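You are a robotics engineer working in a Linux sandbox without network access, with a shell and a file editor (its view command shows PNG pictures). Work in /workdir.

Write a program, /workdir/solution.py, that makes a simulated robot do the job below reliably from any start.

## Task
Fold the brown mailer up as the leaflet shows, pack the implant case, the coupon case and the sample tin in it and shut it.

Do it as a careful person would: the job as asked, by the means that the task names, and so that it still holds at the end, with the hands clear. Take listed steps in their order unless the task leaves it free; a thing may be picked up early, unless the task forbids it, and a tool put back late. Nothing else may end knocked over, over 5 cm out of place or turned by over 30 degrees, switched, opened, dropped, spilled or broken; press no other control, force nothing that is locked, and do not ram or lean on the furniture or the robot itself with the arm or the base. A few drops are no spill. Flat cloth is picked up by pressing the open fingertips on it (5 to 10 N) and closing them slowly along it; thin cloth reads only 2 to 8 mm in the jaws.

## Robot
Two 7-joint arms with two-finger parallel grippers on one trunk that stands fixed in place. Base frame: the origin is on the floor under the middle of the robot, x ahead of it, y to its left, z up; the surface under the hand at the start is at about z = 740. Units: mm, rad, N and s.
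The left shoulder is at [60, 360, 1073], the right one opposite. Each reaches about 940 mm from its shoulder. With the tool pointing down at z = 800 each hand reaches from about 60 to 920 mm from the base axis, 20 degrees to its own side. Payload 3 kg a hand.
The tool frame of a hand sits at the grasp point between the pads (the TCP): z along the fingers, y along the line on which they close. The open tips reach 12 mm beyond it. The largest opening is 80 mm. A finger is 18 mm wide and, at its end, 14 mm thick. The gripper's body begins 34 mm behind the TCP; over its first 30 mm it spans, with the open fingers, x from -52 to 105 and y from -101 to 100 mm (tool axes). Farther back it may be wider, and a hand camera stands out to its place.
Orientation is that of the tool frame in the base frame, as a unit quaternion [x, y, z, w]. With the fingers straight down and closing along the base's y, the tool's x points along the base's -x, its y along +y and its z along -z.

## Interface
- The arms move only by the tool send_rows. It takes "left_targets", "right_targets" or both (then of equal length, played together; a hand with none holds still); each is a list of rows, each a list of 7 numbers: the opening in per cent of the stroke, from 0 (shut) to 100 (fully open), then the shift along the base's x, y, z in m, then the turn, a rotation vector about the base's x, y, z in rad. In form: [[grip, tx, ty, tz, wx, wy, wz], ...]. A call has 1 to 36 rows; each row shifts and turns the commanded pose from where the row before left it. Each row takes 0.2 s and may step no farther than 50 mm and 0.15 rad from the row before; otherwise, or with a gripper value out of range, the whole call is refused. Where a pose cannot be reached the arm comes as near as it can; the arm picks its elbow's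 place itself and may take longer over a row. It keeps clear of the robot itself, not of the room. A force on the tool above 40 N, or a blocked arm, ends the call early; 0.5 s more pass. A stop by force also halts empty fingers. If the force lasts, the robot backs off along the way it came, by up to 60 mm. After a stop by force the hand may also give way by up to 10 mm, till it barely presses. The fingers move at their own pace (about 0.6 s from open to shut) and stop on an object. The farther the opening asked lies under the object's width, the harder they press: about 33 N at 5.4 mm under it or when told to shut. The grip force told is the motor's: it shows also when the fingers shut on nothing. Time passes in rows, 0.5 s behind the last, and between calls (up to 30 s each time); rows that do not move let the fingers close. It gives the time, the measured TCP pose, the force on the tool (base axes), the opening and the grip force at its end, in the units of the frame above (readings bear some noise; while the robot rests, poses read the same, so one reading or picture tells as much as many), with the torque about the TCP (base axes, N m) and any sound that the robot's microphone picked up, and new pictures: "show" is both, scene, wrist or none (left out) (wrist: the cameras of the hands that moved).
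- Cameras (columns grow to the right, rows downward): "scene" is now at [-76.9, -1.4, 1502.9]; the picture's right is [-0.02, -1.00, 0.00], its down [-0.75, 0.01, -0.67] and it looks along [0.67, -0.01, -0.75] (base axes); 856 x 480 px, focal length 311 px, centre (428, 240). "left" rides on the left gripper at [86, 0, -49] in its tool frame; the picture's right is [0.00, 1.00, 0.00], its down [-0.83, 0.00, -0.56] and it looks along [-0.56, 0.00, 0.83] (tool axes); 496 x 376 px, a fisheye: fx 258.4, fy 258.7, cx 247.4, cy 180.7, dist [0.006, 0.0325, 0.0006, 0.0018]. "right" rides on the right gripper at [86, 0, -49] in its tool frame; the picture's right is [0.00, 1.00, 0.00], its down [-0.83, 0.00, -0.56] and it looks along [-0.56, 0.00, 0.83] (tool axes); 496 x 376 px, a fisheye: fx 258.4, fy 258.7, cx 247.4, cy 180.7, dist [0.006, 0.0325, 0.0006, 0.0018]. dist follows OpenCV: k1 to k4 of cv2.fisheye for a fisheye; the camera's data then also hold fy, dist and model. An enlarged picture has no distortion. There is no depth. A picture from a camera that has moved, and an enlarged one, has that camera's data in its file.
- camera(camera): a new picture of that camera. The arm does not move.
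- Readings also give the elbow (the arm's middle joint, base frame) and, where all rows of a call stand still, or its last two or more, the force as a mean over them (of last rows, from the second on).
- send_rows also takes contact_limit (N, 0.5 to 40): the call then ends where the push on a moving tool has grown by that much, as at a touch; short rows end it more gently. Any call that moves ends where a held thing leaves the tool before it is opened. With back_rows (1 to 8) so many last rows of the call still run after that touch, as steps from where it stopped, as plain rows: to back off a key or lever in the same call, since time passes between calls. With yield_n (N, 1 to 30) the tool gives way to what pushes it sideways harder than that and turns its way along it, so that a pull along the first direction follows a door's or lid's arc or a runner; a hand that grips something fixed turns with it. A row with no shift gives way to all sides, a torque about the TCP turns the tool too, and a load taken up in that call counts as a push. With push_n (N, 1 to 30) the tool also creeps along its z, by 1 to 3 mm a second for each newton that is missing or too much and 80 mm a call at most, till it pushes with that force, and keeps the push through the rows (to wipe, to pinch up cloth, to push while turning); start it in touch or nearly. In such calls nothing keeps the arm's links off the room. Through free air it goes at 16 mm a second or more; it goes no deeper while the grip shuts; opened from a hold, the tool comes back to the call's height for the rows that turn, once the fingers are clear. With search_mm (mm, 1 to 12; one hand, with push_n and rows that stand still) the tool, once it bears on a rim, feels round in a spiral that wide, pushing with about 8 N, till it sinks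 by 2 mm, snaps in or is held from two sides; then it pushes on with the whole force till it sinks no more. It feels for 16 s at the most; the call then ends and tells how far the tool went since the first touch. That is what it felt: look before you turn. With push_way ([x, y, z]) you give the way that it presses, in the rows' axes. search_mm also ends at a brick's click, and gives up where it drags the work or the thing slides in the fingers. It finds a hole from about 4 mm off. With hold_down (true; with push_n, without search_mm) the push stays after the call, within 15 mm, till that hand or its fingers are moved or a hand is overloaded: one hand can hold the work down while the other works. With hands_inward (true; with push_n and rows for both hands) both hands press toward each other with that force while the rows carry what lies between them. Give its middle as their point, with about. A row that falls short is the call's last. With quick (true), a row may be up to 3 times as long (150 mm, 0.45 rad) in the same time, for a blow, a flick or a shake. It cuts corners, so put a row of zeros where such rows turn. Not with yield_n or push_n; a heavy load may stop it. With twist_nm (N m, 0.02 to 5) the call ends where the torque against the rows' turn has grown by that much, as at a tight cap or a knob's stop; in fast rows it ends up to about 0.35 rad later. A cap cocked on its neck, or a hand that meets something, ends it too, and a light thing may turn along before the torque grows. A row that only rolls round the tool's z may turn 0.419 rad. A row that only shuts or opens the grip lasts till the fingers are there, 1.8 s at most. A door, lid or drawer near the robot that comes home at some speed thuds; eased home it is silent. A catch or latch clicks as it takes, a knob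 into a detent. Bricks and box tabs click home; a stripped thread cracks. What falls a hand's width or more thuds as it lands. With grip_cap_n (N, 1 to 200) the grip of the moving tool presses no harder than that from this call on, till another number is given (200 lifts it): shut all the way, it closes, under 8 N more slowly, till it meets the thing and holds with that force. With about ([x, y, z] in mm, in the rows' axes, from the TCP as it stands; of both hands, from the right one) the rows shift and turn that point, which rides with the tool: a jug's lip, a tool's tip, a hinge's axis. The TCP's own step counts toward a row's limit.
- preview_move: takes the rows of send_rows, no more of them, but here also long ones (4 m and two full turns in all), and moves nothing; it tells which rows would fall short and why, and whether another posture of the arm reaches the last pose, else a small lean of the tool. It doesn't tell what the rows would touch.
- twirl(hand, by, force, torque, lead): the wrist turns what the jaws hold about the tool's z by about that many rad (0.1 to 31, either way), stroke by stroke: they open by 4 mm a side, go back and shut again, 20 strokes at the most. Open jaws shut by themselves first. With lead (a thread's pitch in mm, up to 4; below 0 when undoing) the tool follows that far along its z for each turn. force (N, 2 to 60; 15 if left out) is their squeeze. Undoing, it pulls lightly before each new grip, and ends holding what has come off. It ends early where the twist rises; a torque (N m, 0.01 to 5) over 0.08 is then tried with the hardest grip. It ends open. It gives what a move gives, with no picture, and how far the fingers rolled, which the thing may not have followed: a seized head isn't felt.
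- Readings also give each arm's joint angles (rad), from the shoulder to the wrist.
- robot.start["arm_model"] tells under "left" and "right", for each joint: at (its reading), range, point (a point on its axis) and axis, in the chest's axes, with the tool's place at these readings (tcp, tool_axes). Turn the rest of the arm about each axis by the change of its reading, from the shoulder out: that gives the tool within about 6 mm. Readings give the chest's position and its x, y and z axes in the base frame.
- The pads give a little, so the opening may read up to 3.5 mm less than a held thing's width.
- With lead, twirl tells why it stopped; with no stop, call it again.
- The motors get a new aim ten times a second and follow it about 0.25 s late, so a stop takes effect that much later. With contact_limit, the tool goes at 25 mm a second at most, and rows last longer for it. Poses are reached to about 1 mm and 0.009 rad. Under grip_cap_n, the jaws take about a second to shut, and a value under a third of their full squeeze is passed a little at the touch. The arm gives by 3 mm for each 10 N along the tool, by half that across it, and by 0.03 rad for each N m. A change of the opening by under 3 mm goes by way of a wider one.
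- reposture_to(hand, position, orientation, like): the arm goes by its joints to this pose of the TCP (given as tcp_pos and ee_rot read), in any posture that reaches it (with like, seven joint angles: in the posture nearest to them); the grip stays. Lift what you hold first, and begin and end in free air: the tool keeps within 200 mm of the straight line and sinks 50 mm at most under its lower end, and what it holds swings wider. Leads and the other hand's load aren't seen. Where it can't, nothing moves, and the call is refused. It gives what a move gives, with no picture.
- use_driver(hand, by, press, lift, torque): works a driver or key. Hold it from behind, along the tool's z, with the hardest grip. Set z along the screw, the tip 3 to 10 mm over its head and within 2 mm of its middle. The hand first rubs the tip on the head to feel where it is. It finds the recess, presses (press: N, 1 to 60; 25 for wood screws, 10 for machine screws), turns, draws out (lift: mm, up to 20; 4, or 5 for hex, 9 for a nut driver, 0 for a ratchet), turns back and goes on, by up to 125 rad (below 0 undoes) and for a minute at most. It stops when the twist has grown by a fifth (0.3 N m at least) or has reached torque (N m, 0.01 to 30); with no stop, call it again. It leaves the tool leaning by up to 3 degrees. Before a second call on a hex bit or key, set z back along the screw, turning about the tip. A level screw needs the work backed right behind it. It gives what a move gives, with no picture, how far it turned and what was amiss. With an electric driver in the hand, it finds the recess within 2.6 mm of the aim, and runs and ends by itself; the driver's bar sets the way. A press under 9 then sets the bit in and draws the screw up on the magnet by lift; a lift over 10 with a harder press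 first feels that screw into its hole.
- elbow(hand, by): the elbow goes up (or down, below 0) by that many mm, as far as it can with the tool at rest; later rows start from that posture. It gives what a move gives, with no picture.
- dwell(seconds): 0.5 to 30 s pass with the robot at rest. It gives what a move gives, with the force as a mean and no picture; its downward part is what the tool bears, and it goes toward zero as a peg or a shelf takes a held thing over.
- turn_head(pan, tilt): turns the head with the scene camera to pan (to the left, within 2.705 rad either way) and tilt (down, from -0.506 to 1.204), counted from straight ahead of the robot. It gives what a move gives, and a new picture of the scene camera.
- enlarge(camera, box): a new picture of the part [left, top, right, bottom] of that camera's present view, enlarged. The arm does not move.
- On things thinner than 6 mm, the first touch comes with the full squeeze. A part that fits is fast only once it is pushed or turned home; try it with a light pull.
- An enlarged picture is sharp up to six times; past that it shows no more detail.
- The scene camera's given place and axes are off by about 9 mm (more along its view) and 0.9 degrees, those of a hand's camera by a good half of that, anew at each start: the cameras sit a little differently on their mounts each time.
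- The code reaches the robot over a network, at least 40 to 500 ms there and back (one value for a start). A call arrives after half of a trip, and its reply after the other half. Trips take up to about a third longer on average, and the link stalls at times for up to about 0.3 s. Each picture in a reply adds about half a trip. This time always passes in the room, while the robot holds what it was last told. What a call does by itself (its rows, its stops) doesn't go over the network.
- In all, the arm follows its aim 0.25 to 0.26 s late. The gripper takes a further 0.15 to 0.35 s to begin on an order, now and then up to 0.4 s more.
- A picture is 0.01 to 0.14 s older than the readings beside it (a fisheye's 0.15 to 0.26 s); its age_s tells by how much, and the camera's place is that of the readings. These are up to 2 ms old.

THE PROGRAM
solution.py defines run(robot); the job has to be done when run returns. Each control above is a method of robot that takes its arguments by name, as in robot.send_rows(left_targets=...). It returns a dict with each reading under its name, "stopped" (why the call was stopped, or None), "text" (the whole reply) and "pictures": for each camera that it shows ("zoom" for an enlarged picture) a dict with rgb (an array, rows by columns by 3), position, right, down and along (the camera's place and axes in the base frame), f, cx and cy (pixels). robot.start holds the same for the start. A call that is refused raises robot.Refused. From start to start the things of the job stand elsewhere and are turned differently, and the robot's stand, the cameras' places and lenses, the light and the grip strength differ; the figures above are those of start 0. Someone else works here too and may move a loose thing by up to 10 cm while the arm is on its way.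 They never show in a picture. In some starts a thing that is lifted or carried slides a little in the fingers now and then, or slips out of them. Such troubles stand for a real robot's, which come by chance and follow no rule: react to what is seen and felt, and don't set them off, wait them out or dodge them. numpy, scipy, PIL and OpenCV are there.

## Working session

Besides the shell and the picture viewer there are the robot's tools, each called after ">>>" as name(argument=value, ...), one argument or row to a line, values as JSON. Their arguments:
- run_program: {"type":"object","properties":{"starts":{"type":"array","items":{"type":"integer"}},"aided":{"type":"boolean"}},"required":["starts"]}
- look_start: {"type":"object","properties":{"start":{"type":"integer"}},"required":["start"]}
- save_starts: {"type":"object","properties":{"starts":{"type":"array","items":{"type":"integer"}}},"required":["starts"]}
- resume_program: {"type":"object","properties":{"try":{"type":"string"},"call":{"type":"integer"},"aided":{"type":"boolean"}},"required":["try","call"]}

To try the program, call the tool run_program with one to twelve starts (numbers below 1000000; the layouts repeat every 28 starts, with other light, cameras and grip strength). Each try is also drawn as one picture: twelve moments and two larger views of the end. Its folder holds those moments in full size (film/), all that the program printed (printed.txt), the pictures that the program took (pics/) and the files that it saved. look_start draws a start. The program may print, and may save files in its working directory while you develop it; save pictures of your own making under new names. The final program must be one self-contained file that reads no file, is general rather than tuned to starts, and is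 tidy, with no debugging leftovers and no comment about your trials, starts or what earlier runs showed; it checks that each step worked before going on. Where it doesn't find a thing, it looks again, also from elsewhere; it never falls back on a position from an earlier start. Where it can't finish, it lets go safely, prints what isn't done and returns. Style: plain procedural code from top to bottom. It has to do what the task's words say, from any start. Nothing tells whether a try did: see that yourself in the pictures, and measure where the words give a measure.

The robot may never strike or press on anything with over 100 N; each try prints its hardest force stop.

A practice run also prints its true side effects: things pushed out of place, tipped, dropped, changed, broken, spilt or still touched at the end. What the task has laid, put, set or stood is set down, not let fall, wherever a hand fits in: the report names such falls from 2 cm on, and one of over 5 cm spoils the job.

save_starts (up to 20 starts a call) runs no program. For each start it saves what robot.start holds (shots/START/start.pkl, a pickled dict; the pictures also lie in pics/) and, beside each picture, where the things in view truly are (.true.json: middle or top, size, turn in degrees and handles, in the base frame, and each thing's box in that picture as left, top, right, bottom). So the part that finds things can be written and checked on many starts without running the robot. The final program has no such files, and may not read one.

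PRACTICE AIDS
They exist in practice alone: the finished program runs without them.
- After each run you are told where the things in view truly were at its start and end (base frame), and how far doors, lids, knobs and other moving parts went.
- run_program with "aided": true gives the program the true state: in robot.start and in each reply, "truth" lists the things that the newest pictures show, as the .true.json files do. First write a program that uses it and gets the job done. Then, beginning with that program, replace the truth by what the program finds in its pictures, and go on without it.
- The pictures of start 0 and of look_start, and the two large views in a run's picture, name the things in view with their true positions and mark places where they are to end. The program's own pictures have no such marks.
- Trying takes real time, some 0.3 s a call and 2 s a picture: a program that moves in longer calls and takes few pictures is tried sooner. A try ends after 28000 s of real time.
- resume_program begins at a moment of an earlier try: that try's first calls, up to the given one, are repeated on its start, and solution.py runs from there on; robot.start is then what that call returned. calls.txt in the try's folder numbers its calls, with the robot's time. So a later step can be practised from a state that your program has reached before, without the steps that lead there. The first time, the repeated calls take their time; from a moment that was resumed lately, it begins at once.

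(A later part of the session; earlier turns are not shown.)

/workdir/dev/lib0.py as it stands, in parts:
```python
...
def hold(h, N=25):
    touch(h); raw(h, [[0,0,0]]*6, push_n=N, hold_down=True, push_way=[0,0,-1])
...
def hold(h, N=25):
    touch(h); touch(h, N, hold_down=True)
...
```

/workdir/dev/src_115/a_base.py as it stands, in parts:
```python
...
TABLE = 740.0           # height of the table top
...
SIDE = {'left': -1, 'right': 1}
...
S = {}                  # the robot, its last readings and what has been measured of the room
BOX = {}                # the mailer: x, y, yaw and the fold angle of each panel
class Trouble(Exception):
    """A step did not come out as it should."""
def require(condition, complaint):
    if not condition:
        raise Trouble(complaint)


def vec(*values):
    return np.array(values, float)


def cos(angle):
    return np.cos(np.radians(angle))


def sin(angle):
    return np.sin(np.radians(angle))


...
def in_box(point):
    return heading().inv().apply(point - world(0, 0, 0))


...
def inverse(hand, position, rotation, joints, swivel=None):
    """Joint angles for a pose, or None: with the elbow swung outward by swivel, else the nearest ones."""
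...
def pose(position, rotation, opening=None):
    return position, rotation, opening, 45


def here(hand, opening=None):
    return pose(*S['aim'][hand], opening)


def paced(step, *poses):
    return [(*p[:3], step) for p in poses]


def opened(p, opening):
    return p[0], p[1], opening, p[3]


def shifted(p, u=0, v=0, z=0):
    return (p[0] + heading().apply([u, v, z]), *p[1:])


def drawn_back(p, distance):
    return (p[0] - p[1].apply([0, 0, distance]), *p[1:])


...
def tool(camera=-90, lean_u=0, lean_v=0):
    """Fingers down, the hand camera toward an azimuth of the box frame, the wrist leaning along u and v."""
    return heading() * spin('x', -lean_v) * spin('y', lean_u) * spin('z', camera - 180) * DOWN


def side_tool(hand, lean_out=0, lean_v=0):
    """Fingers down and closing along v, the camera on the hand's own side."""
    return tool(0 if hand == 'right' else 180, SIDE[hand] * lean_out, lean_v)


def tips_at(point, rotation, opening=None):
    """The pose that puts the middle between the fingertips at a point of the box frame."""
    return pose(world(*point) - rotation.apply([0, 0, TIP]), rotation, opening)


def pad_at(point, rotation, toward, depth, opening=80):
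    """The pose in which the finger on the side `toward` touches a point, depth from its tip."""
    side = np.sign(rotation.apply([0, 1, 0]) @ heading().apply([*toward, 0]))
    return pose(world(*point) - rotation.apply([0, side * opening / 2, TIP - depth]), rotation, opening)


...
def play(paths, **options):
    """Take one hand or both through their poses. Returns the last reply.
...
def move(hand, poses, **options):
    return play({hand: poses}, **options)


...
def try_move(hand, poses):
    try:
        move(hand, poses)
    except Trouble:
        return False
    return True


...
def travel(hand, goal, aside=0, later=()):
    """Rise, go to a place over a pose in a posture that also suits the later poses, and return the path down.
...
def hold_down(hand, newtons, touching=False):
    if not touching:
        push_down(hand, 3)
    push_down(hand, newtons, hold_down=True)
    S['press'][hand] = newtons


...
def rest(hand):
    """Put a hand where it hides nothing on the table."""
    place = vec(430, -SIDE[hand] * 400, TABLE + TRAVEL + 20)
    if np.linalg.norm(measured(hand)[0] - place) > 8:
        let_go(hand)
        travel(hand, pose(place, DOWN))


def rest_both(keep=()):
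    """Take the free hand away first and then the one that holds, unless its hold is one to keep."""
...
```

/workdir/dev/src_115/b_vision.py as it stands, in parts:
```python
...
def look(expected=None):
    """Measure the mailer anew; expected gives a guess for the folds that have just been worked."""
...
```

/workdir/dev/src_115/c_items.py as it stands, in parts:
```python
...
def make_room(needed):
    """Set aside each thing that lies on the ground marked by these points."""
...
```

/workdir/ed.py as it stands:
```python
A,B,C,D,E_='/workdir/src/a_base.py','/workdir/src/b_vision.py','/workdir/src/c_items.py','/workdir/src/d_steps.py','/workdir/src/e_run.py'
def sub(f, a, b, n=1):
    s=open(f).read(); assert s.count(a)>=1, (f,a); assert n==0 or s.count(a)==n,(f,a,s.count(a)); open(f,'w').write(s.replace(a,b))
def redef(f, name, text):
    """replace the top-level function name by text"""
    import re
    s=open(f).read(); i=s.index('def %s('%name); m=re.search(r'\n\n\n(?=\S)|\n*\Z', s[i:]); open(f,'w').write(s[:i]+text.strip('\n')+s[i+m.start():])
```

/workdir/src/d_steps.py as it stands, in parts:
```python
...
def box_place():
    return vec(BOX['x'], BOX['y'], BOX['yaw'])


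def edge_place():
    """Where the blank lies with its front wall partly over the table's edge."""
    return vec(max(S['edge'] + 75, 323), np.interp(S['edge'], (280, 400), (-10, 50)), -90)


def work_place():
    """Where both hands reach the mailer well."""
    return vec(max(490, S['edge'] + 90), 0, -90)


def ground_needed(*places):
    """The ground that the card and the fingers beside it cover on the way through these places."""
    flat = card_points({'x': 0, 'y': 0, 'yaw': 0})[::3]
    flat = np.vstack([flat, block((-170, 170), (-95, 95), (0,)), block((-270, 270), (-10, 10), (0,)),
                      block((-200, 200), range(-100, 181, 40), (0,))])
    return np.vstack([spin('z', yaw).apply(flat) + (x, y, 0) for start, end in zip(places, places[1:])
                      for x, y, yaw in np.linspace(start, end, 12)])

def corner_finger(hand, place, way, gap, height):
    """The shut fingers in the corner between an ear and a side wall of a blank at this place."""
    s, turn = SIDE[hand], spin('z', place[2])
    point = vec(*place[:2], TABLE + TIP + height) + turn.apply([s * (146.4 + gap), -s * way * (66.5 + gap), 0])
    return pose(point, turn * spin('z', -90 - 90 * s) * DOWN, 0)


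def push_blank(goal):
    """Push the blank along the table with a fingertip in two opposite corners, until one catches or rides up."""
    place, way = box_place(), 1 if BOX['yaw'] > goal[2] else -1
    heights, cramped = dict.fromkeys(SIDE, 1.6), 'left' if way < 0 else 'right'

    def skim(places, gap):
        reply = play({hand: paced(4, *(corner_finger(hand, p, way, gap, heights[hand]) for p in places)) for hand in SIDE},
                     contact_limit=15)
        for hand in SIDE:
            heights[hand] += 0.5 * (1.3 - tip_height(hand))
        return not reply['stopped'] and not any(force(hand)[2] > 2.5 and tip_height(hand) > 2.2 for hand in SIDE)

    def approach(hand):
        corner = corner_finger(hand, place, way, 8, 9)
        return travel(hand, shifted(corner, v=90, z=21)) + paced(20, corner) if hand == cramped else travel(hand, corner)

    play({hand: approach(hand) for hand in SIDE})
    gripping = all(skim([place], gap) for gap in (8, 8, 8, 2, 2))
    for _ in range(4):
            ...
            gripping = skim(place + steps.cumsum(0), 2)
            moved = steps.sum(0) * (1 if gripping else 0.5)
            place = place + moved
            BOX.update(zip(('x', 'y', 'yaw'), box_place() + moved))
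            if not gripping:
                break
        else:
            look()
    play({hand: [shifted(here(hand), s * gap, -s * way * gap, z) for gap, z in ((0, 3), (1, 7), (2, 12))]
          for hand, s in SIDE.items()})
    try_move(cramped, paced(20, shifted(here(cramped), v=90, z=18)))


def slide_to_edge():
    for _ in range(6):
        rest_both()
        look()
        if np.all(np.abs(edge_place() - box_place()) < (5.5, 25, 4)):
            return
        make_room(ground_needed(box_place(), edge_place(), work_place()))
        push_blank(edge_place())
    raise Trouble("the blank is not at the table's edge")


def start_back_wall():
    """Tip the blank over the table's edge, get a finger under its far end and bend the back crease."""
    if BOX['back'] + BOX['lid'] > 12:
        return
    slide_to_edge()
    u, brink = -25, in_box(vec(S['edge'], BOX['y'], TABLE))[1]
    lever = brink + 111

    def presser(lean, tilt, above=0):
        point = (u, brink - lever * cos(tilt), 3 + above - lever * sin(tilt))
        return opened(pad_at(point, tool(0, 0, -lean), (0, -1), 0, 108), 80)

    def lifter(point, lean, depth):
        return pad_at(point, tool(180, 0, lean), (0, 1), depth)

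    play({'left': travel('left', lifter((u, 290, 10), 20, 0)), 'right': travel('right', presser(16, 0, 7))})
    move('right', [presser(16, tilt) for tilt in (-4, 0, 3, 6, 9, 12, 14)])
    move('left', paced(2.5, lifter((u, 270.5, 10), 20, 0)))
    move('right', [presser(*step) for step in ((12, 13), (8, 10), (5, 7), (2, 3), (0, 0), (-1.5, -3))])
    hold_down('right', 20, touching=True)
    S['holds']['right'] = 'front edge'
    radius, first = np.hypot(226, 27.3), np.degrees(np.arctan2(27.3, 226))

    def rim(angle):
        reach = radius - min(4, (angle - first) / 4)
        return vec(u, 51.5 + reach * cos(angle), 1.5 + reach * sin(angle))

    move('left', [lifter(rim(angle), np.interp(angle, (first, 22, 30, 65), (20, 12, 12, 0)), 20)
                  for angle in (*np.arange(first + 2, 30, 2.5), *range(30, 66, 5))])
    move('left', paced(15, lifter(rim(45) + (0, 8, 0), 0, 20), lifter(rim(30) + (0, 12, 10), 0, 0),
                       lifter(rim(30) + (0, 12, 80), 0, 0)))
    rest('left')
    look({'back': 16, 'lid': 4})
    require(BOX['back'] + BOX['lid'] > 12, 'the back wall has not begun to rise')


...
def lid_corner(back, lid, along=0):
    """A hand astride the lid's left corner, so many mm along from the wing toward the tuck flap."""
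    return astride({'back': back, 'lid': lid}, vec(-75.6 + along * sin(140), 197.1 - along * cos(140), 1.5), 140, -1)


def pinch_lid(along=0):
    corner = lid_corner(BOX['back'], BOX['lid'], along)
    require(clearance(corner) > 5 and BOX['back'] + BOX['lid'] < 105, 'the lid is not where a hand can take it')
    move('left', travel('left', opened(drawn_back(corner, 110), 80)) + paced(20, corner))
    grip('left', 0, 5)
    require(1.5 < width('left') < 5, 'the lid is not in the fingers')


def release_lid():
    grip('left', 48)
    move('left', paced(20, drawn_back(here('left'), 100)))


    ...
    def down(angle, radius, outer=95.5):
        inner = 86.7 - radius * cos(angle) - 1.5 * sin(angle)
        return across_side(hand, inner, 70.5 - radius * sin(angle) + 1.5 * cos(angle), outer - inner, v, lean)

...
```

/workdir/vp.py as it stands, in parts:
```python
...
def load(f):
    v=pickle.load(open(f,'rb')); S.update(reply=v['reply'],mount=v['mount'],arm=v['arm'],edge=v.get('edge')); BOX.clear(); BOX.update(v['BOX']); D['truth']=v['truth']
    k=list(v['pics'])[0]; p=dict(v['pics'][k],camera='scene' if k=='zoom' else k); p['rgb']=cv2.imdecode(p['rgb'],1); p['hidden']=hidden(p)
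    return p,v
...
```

View /workdir/runs/117_start15/film.png

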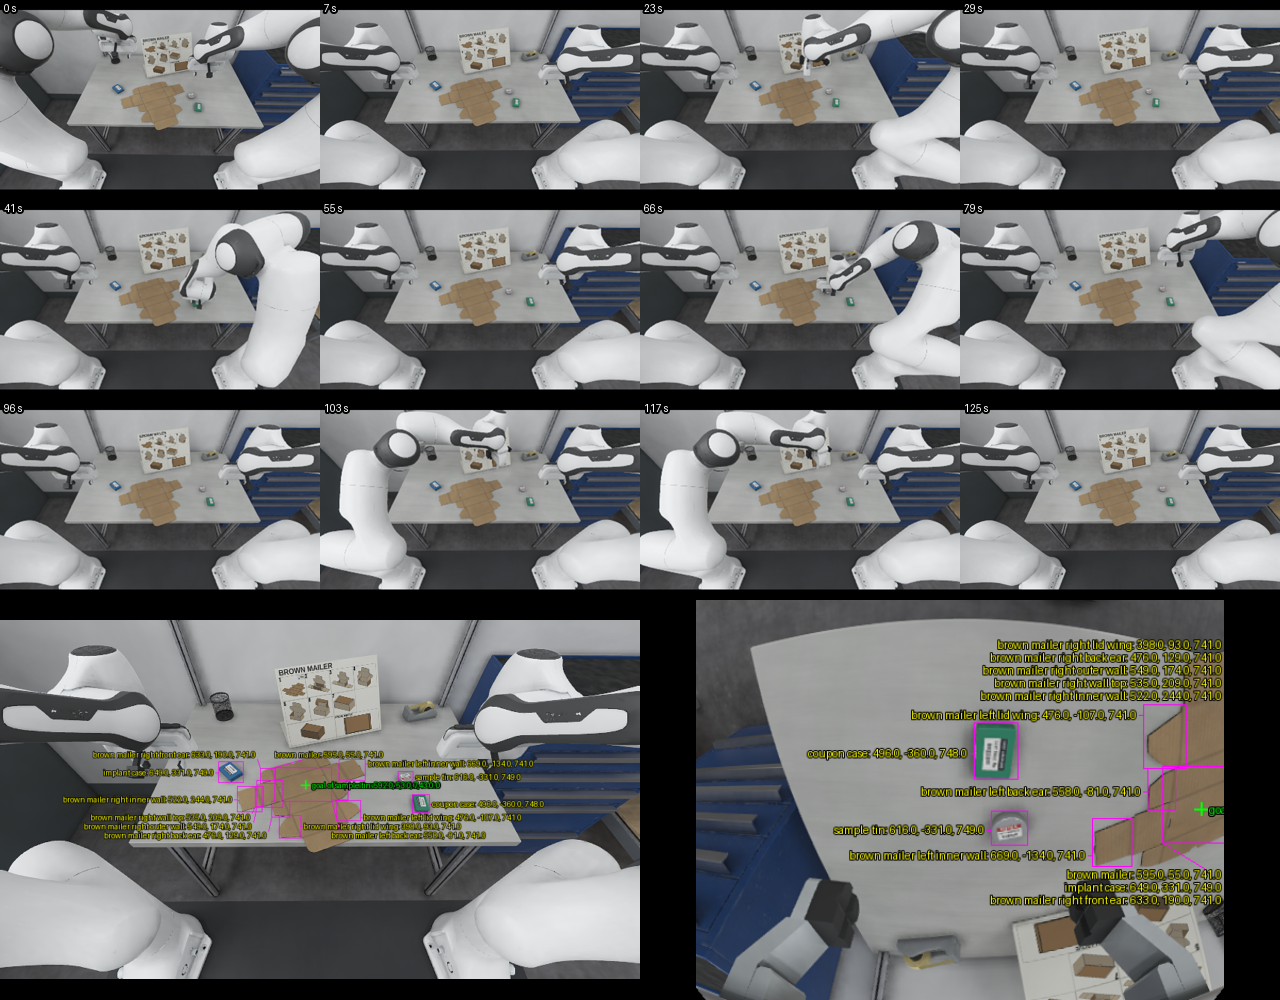

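```bash
cd /workdir && cat vp.py | head -40; tail -12 runs/117_start14/calls.txt | cut -c1-330
```

```text
"""helpers to load saved views offline"""
import sys,pickle,glob,importlib.util,cv2,numpy as np
src=''.join(open(f).read() for f in sorted(glob.glob('/workdir/src/[a-e]_*.py')))+open('/workdir/src/hook.py').read()
exec(compile(src,'sol','exec'),globals())
def log(*a): print(*a)
def load(f):
    v=pickle.load(open(f,'rb')); S.update(reply=v['reply'],mount=v['mount'],arm=v['arm'],edge=v.get('edge')); BOX.clear(); BOX.update(v['BOX']); D['truth']=v['truth']
    k=list(v['pics'])[0]; p=dict(v['pics'][k],camera='scene' if k=='zoom' else k); p['rgb']=cv2.imdecode(p['rgb'],1); p['hidden']=hidden(p)
    return p,v
def views(run): return sorted(glob.glob(f'/workdir/runs/{run}*/view_*.pkl'))
def sheet(ims,cols,scale=1):
    h=max(i.shape[0] for i in ims); w=max(i.shape[1] for i in ims); W=np.zeros((h*((len(ims)+cols-1)//cols),w*cols,3),np.uint8)
    for k,i in enumerate(ims): W[h*(k//cols):h*(k//cols)+i.shape[0],w*(k%cols):w*(k%cols)+i.shape[1]]=i
    cv2.imwrite('/workdir/pics/m.png',cv2.resize(W,None,fx=scale,fy=scale,interpolation=cv2.INTER_AREA)[...,::-1])
def overlay(p,box=None):
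    im=p['rgb'].copy(); m=hidden(p); im[m]=im[m]*0.6
    for x,y in card_pixels(p,box or BOX):
        if 0<=x<im.shape[1]-1 and 0<=y<im.shape[0]-1: im[int(round(y)),int(round(x))]=(255,0,0)
    return im
33 66.0 s send_rows
34 69.4 s reposture_to
35 70.7 s send_rows
36 73.0 s send_rows
37 77.1 s reposture_to
38 77.3 s enlarge
39 77.7 s enlarge
40 79.4 s enlarge
41 79.7 s enlarge
42 81.4 s enlarge
43 81.7 s enlarge
44 83.5 s enlarge
```

```bash
cd /workdir && cat > /tmp/r.py <<'E'
exec(open('vp.py').read())
st=pickle.load(open('runs/116_start112/state_03.pkl','rb')); S.update(st['S']); BOX.update(st['BOX'])
print(np.degrees(S['arm']['left']['range']).round())
def bend(hand,p):
    best=None
    for sw in (0,20,40):
      for tilt, roll in ((0.3, -2.4), (0.3, -0.8), (0.3, 0.8), (-0.4, -2), (-0.4, 0.4)):
        q=inverse(hand,p[0],p[1],vec(0.2, tilt, 0.7 * tilt, 2.0, 0, 1.0, roll),sw)
        if q is not None and (best is None or q[3]>best[3]): best=q
    return None if best is None else int(np.degrees(best[3]))
def up(p,z=240): return (vec(*p[0][:2],TABLE+z),p[1])
for x,y in ((472,49),(521,51),(521,100),(521,150),(521,200),(571,150),(571,250)):
    BOX.update(x=x,y=y,yaw=-90)
    out=[]
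    for lean in (20,12):
        p=pad_at((-25,290,10),tool(180,0,lean),(0,1),0)
        out.append((lean,bend('left',p),bend('left',up(p)),bend('left',up(p,120))))
    a,r=20,245
    p=pad_at((15, 51.5 + r * cos(a), 1.5 + r * sin(a)), tool(180, -5, 12), (0, 1), 24)
    print(x,y,out,'raise',bend('left',p),bend('left',up(shifted(p,u=-40))), 'pin',bend('right',tips_at((154,0,8),side_tool('right',22))))
E
python3 - < /tmp/r.py; grep -E 'start_back_wall|raise_back|pinch_lid' runs/116_start112/joints.txt runs/111_start84/joints.txt | head -40
```

```text
[[-164.  164.]
 [ -99.   99.]
 [-164.  164.]
 [   6.  174.]
 [-164.  164.]
 [ -33.  179.]
 [-209.  119.]]
472 49 [(20, 41, None, 45), (12, 63, 60, 66)] raise 67 69 pin 141
521 51 [(20, None, None, None), (12, None, None, None)] raise 32 40 pin 134
521 100 [(20, None, None, None), (12, 43, 33, 48)] raise 52 53 pin 130
521 150 [(20, None, None, None), (12, 54, 49, 57)] raise 61 60 pin 125
521 200 [(20, None, None, 35), (12, 60, 56, 63)] raise 67 65 pin 119
571 150 [(20, None, None, None), (12, None, None, None)] raise None None pin 116
571 250 [(20, None, None, None), (12, None, None, None)] raise 38 None pin 103
runs/116_start112/joints.txt:#96 start_back_wall room 455 L [5, 53, 23, 52, -11, 97, -68] R [31, -31, -38, 155, -24, 54, 12]
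runs/116_start112/joints.txt:#97 start_back_wall room 103 L [5, 52, 23, 52, -11, 97, -68] R [-19, 19, 75, 127, -45, 47, -5]
runs/116_start112/joints.txt:#98 start_back_wall room 75 L [14, 76, 20, 39, -12, 86, -66] R [7, 42, 43, 122, -78, 39, 20]
runs/116_start112/joints.txt:#99 start_back_wall room 78 L [14, 76, 20, 39, -12, 85, -66] R [8, 44, 42, 121, -80, 38, 21]
runs/116_start112/joints.txt:#100 start_back_wall room 101 L [11, 68, 21, 55, -12, 78, -64] R [8, 44, 42, 121, -80, 38, 21]
runs/116_start112/joints.txt:#101 start_back_wall room 42 L [11, 68, 21, 55, -12, 78, -64] R [0, 52, 49, 117, -60, 42, -1]
runs/116_start112/joints.txt:#102 start_back_wall room 46 L [11, 68, 21, 55, -12, 78, -64] R [1, 52, 48, 117, -61, 41, 1]
runs/116_start112/joints.txt:#103 start_back_wall room 43 L [1, 20, 30, 116, -13, 47, -53] R [1, 52, 48, 117, -61, 41, 1]
runs/116_start112/joints.txt:#104 start_back_wall room 102 L [4, 35, 25, 91, -17, 58, -57] R [1, 52, 48, 117, -61, 41, 1]
runs/116_start112/joints.txt:#132 raise_back_wall room 209 L [6, 46, 25, 66, -9, 80, -64] R [23, 28, 10, 135, 72, 14, -128]
runs/116_start112/joints.txt:#133 raise_back_wall room 110 L [11, 61, 23, 63, -11, 68, -62] R [23, 28, 10, 135, 72, 14, -128]
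runs/116_start112/joints.txt:#134 raise_back_wall room 47 L [2, 3, 37, 138, 0, 34, -53] R [23, 28, 10, 135, 72, 14, -128]
runs/116_start112/joints.txt:#135 raise_back_wall room 121 L [6, 44, 27, 82, -10, 67, -59] R [23, 28, 10, 135, 72, 14, -128]
runs/111_start84/joints.txt:#93 start_back_wall room 387 L [8, 50, 25, 59, -13, 86, -62] R [31, -32, -38, 155, -24, 53, 12]
runs/111_start84/joints.txt:#94 start_back_wall room 70 L [8, 49, 25, 59, -13, 86, -62] R [-20, 18, 75, 128, -45, 47, -4]
runs/111_start84/joints.txt:#95 start_back_wall room 100 L [10, 64, 21, 63, -16, 67, -62] R [7, 42, 43, 123, -79, 38, 20]
runs/111_start84/joints.txt:#96 start_back_wall room 102 L [10, 64, 21, 63, -16, 67, -62] R [7, 45, 43, 122, -81, 39, 21]
runs/111_start84/joints.txt:#97 start_back_wall room 101 L [7, 62, 23, 69, -18, 64, -60] R [7, 45, 43, 122, -81, 39, 21]
runs/111_start84/joints.txt:#98 start_back_wall room 40 L [7, 62, 23, 69, -18, 64, -60] R [-1, 52, 49, 117, -61, 42, -1]
runs/111_start84/joints.txt:#99 start_back_wall room 44 L [7, 62, 23, 69, -18, 64, -60] R [0, 52, 48, 117, -62, 42, 1]
runs/111_start84/joints.txt:#100 start_back_wall room 42 L [-1, 19, 31, 117, -14, 47, -52] R [0, 52, 48, 117, -62, 42, 1]
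runs/111_start84/joints.txt:#101 start_back_wall room 103 L [3, 35, 27, 91, -18, 58, -56] R [0, 52, 48, 117, -62, 42, 1]
runs/111_start84/joints.txt:#129 raise_back_wall room 210 L [5, 46, 27, 66, -10, 80, -63] R [24, 28, 9, 135, 73, 15, -128]
runs/111_start84/joints.txt:#130 raise_back_wall room 115 L [10, 61, 24, 63, -12, 68, -62] R [24, 28, 9, 135, 73, 15, -128]
runs/111_start84/joints.txt:#131 raise_back_wall room 48 L [3, 3, 37, 138, 1, 34, -53] R [24, 28, 9, 135, 73, 15, -128]
runs/111_start84/joints.txt:#132 raise_back_wall room 123 L [5, 44, 28, 82, -10, 67, -58] R [24, 28, 9, 135, 73, 15, -128]
runs/111_start84/joints.txt:#136 pinch_lid room 396 L [-19, 49, 27, 74, 33, 95, -72] R [24, 28, 9, 135, 73, 15, -128]
runs/111_start84/joints.txt:#137 pinch_lid room 303 L [-15, 53, 28, 88, 34, 77, -80] R [24, 28, 9, 135, 73, 15, -128]
runs/111_start84/joints.txt:#138 pinch_lid room 303 L [-15, 53, 28, 88, 34, 77, -80] R [24, 28, 9, 135, 73, 15, -128]
runs/111_start84/joints.txt:#402 pinch_lid room 590 L [-13, 53, 25, 68, 38, 100, -61] R [31, -32, -38, 155, -24, 53, 12]
runs/111_start84/joints.txt:#403 pinch_lid room 562 L [-9, 54, 26, 84, 40, 82, -70] R [31, -32, -38, 155, -24, 53, 12]
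runs/111_start84/joints.txt:#404 pinch_lid room 562 L [-9, 54, 26, 84, 40, 83, -70] R [31, -32, -38, 155, -24, 53, 12]
```

```bash
cd /workdir && cat > /tmp/r.py <<'E'
exec(open('vp.py').read())
st=pickle.load(open('runs/116_start112/state_03.pkl','rb')); S.update(st['S']); BOX.update(st['BOX'])
def bend(hand,p):
    best=None
    for sw in (0,20,40):
      for tilt, roll in ((0.3, -2.4), (0.3, -0.8), (0.3, 0.8), (-0.4, -2), (-0.4, 0.4)):
        q=inverse(hand,p[0],p[1],vec(0.2, tilt, 0.7 * tilt, 2.0, 0, 1.0, roll),sw)
        if q is not None and (best is None or q[3]>best[3]): best=q
    return None if best is None else int(np.degrees(best[3]))
def up(p,z=240): return (vec(*p[0][:2],TABLE+z),p[1])
for x,y,lean in ((425,20,20),(475,50,17.3),(475,75,17.3),(525,100,15),(525,120,15),(525,150,15)):
    BOX.update(x=x,y=y,yaw=-90)
    out=[]
    for u,lu in ((-25,0),(-45,0),(-45,-10)):
        p=pad_at((u,294.5,29.5),tool(180,lu,lean),(0,1),20)
        q=pad_at((u,275,110),tool(180,lu,5),(0,1),20)
        out.append((u,lu,bend('left',p),bend('left',up(q))))
    a,r=20,245
    p=pad_at((15, 51.5 + r * cos(a), 1.5 + r * sin(a)), tool(180, -5, 12), (0, 1), 24)
    BOX['x']+=7
    print(x,y,out,'raise',bend('left',p),'lid',[bend('left',f(lid_corner(41,1))) for f in (lambda p:p,lambda p:up(drawn_back(p,110)))],[bend('left',lid_corner(*a)) for a in ((58,-26),(75,-48),(110,-80),(87,-60))],bend('left',drawn_back(lid_corner(87,-60),100)))
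for x in (495,510,525,545):
    BOX.update(x=x,y=0,yaw=-92)
    print(x,[bend('left',f(lid_corner(87,-55,13))) for f in (lambda p:p,lambda p:up(drawn_back(p,110)))])
E
python3 - < /tmp/r.py; grep -h -A3 '== step 21' runs/111_start84/log.txt | head -3; grep -A12 '== step 21' runs/111_start84/log.txt | grep share
```

```text
425 20 [(-25, 0, 65, 88), (-45, 0, 69, 91), (-45, -10, 75, 96)] raise 79 lid [100, 89] [96, 97, 110, 101] 88
475 50 [(-25, 0, 50, 77), (-45, 0, 55, 80), (-45, -10, 62, 85)] raise 66 lid [86, 71] [82, 84, 98, 88] 70
475 75 [(-25, 0, 56, 81), (-45, 0, 60, 83), (-45, -10, 66, 87)] raise 70 lid [87, 70] [82, 84, 98, 89] 69
525 100 [(-25, 0, None, 65), (-45, 0, None, 68), (-45, -10, 43, 73)] raise 49 lid [69, None] [62, 65, 84, 71] None
525 120 [(-25, 0, None, 68), (-45, 0, 38, 71), (-45, -10, 47, 74)] raise 53 lid [69, None] [62, 65, 84, 71] None
525 150 [(-25, 0, 41, 72), (-45, 0, 46, 73), (-45, -10, 52, 77)] raise 59 lid [68, None] [61, 63, 83, 70] None
495 [81, 63]
510 [76, 54]
525 [70, 42]
545 [61, None]
== step 21 shut the lid call 400 real 704
#401 t=875 look:705 enlarg 
     share 0.88/342 at 490 3 -91 err u-0.4 v1.1 yaw0.3  eFL=89/90 eBL=89/90 oL=90/90 tL=94/94 iL=85/85 eFR=89/90 wR=-0/-7 oR=90/90 tR=94/94 iR=85/85
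     share 0.88/342 at 490 3 -91 err u-0.4 v1.1 yaw0.3  eFL=89/90 eBL=89/90 oL=90/90 tL=94/94 iL=85/85 eFR=89/90 wR=-0/-7 oR=90/90 tR=94/94 iR=85/85
```

```bash
cd /workdir && cp -r src dev/src_117 && cat > /tmp/e.py <<'E'
exec(open('ed.py').read())
redef(D,'edge_place','''
def edge_place():
    """Where the blank lies with its front wall over the table's edge and its far end in the left hand's reach."""
    edge = S['edge']
    return vec(edge + np.interp(edge, (245, 400, 450), (78, 75, 63)), np.interp(edge, (280, 400, 450), (-10, 55, 105)), -90)


def faces_away():
    """1 or -1 where the blank is turned so far to the left or right that the hands would have to cross, else 0."""
    return np.sign(BOX['yaw'] + 90) * (abs(BOX['yaw'] + 90) > 105)


def way_to_edge():
    """The places to push the blank to, one for each hold."""
    sideways = [vec(max(500, S['edge'] + 150), 0, -90 + 88 * faces_away())] if faces_away() else []
    return [*sideways, edge_place()]
''')
sub(D,"max(490, S['edge'] + 90)","max(490, S['edge'] + 60)")
sub(D,"""    place, way = box_place(), 1 if BOX['yaw'] > goal[2] else -1
    heights, cramped = dict.fromkeys(SIDE, 1.6), 'left' if way < 0 else 'right'
""","""    place = box_place() - (0, 0, 180 * faces_away())
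    way = 1 if place[2] + (goal[2] - BOX['yaw']) / 2 > -90 else -1
    heights = dict.fromkeys(SIDE, 1.6)
""")
sub(D,"""    def approach(hand):
        corner = corner_finger(hand, place, way, 8, 9)
        return travel(hand, shifted(corner, v=90, z=21)) + paced(20, corner) if hand == cramped else travel(hand, corner)

    play({hand: approach(hand) for hand in SIDE})
""","""    corners = {hand: corner_finger(hand, place, way, 8, 9) for hand in SIDE}
    play({hand: travel(hand, uncramped(hand, corner)) + paced(20, corner) for hand, corner in corners.items()})
""")
sub(D,"""    play({hand: [shifted(here(hand), s * gap, -s * way * gap, z) for gap, z in ((0, 3), (1, 7), (2, 12))]
          for hand, s in SIDE.items()})
    try_move(cramped, paced(20, shifted(here(cramped), v=90, z=18)))
""","""    play({hand: [pose(position + rotation.apply([gap, way * gap, -z]), rotation) for gap, z in ((0, 3), (1, 7), (2, 12))]
          for hand, (position, rotation) in S['aim'].items()})
    for hand in SIDE:
        try_move(hand, paced(20, uncramped(hand, here(hand))))
""")
sub(D,'''def push_blank(goal):''','''def uncramped(hand, p):
    """A pose a little higher, and farther ahead where the arm has no room to go straight up or down."""
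    distance = np.linalg.norm((p[0] - S['arm'][hand]['points'][0])[:2])
    return (p[0] + (np.clip(1.4 * (360 - distance), 0, 90), 0, 20), *p[1:])


def push_blank(goal):''')
redef(D,'slide_to_edge','''
def slide_to_edge():
    for _ in range(8):
        rest_both()
        look()
        if np.all(np.abs(edge_place() - box_place()) < (5.5, 15, 4)):
            return
        make_room(ground_needed(box_place(), *way_to_edge(), work_place()))
        push_blank(way_to_edge()[0])
    raise Trouble("the blank is not at the table's edge")
''')
redef(D,'start_back_wall','''
def start_back_wall():
    """Tip the blank over the table's edge, get a finger under its far end and bend the back crease."""
    if BOX['back'] + BOX['lid'] > 12:
        return
    slide_to_edge()
    brink = in_box(vec(S['edge'], BOX['y'], TABLE))[1]
    lever, radius, first = brink + 111, 227.7, 7
    slope = np.interp(BOX['x'], (450, 510), (20, 16))

    def presser(lean, tilt, above=0):
        point = (10, brink - lever * cos(tilt), 3 + above - lever * sin(tilt))
        return opened(pad_at(point, tool(0, 0, -lean), (0, -1), 0, 108), 80)

    def lifter(angle, lean, depth=20):
        reach = radius - min(4, (angle - first) / 4)
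        return pad_at((-42, 51.5 + reach * cos(angle), 1.5 + reach * sin(angle)), tool(180, -8, lean), (0, 1), depth)

    beyond = shifted(lifter(first, slope), v=17)
    play({'left': travel('left', shifted(lifter(first, 5), v=10, z=80), later=[beyond]) + paced(20, beyond),
          'right': travel('right', presser(16, 0, 7))})
    move('right', [presser(16, tilt) for tilt in (-4, 0, 3, 6, 9, 12, 14)])
    move('left', paced(2.5, lifter(first, slope)))
    move('right', [presser(*step) for step in ((12, 13), (8, 10), (5, 7), (2, 3), (0, 0), (-1.5, -3))])
    hold_down('right', 20, touching=True)
    S['holds']['right'] = 'front edge'
    move('left', [lifter(angle, np.interp(angle, (first, 22, 30, 65), (slope, 12, 12, 0)))
                  for angle in (*np.arange(first + 2, 30, 2.5), *range(30, 66, 5))])
    move('left', paced(15, shifted(lifter(45, 0), v=8), *(shifted(lifter(30, 0, 0), v=12, z=z) for z in (10, 80))))
    rest('left')
    look({'back': 16, 'lid': 4})
    require(BOX['back'] + BOX['lid'] > 12, 'the back wall has not begun to rise')
''')
sub(D,"opened(drawn_back(corner, 110), 80))","opened(shifted(drawn_back(corner, 85), u=-25), 80))")
sub(D,"""    move('left', paced(20, drawn_back(here('left'), 100)))""","""    move('left', paced(20, drawn_back(here('left'), 70), shifted(drawn_back(here('left'), 88), u=-15)))""")
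E
python3 - < /tmp/e.py && ./mk hook stop=7
```

```text
(no output)
```

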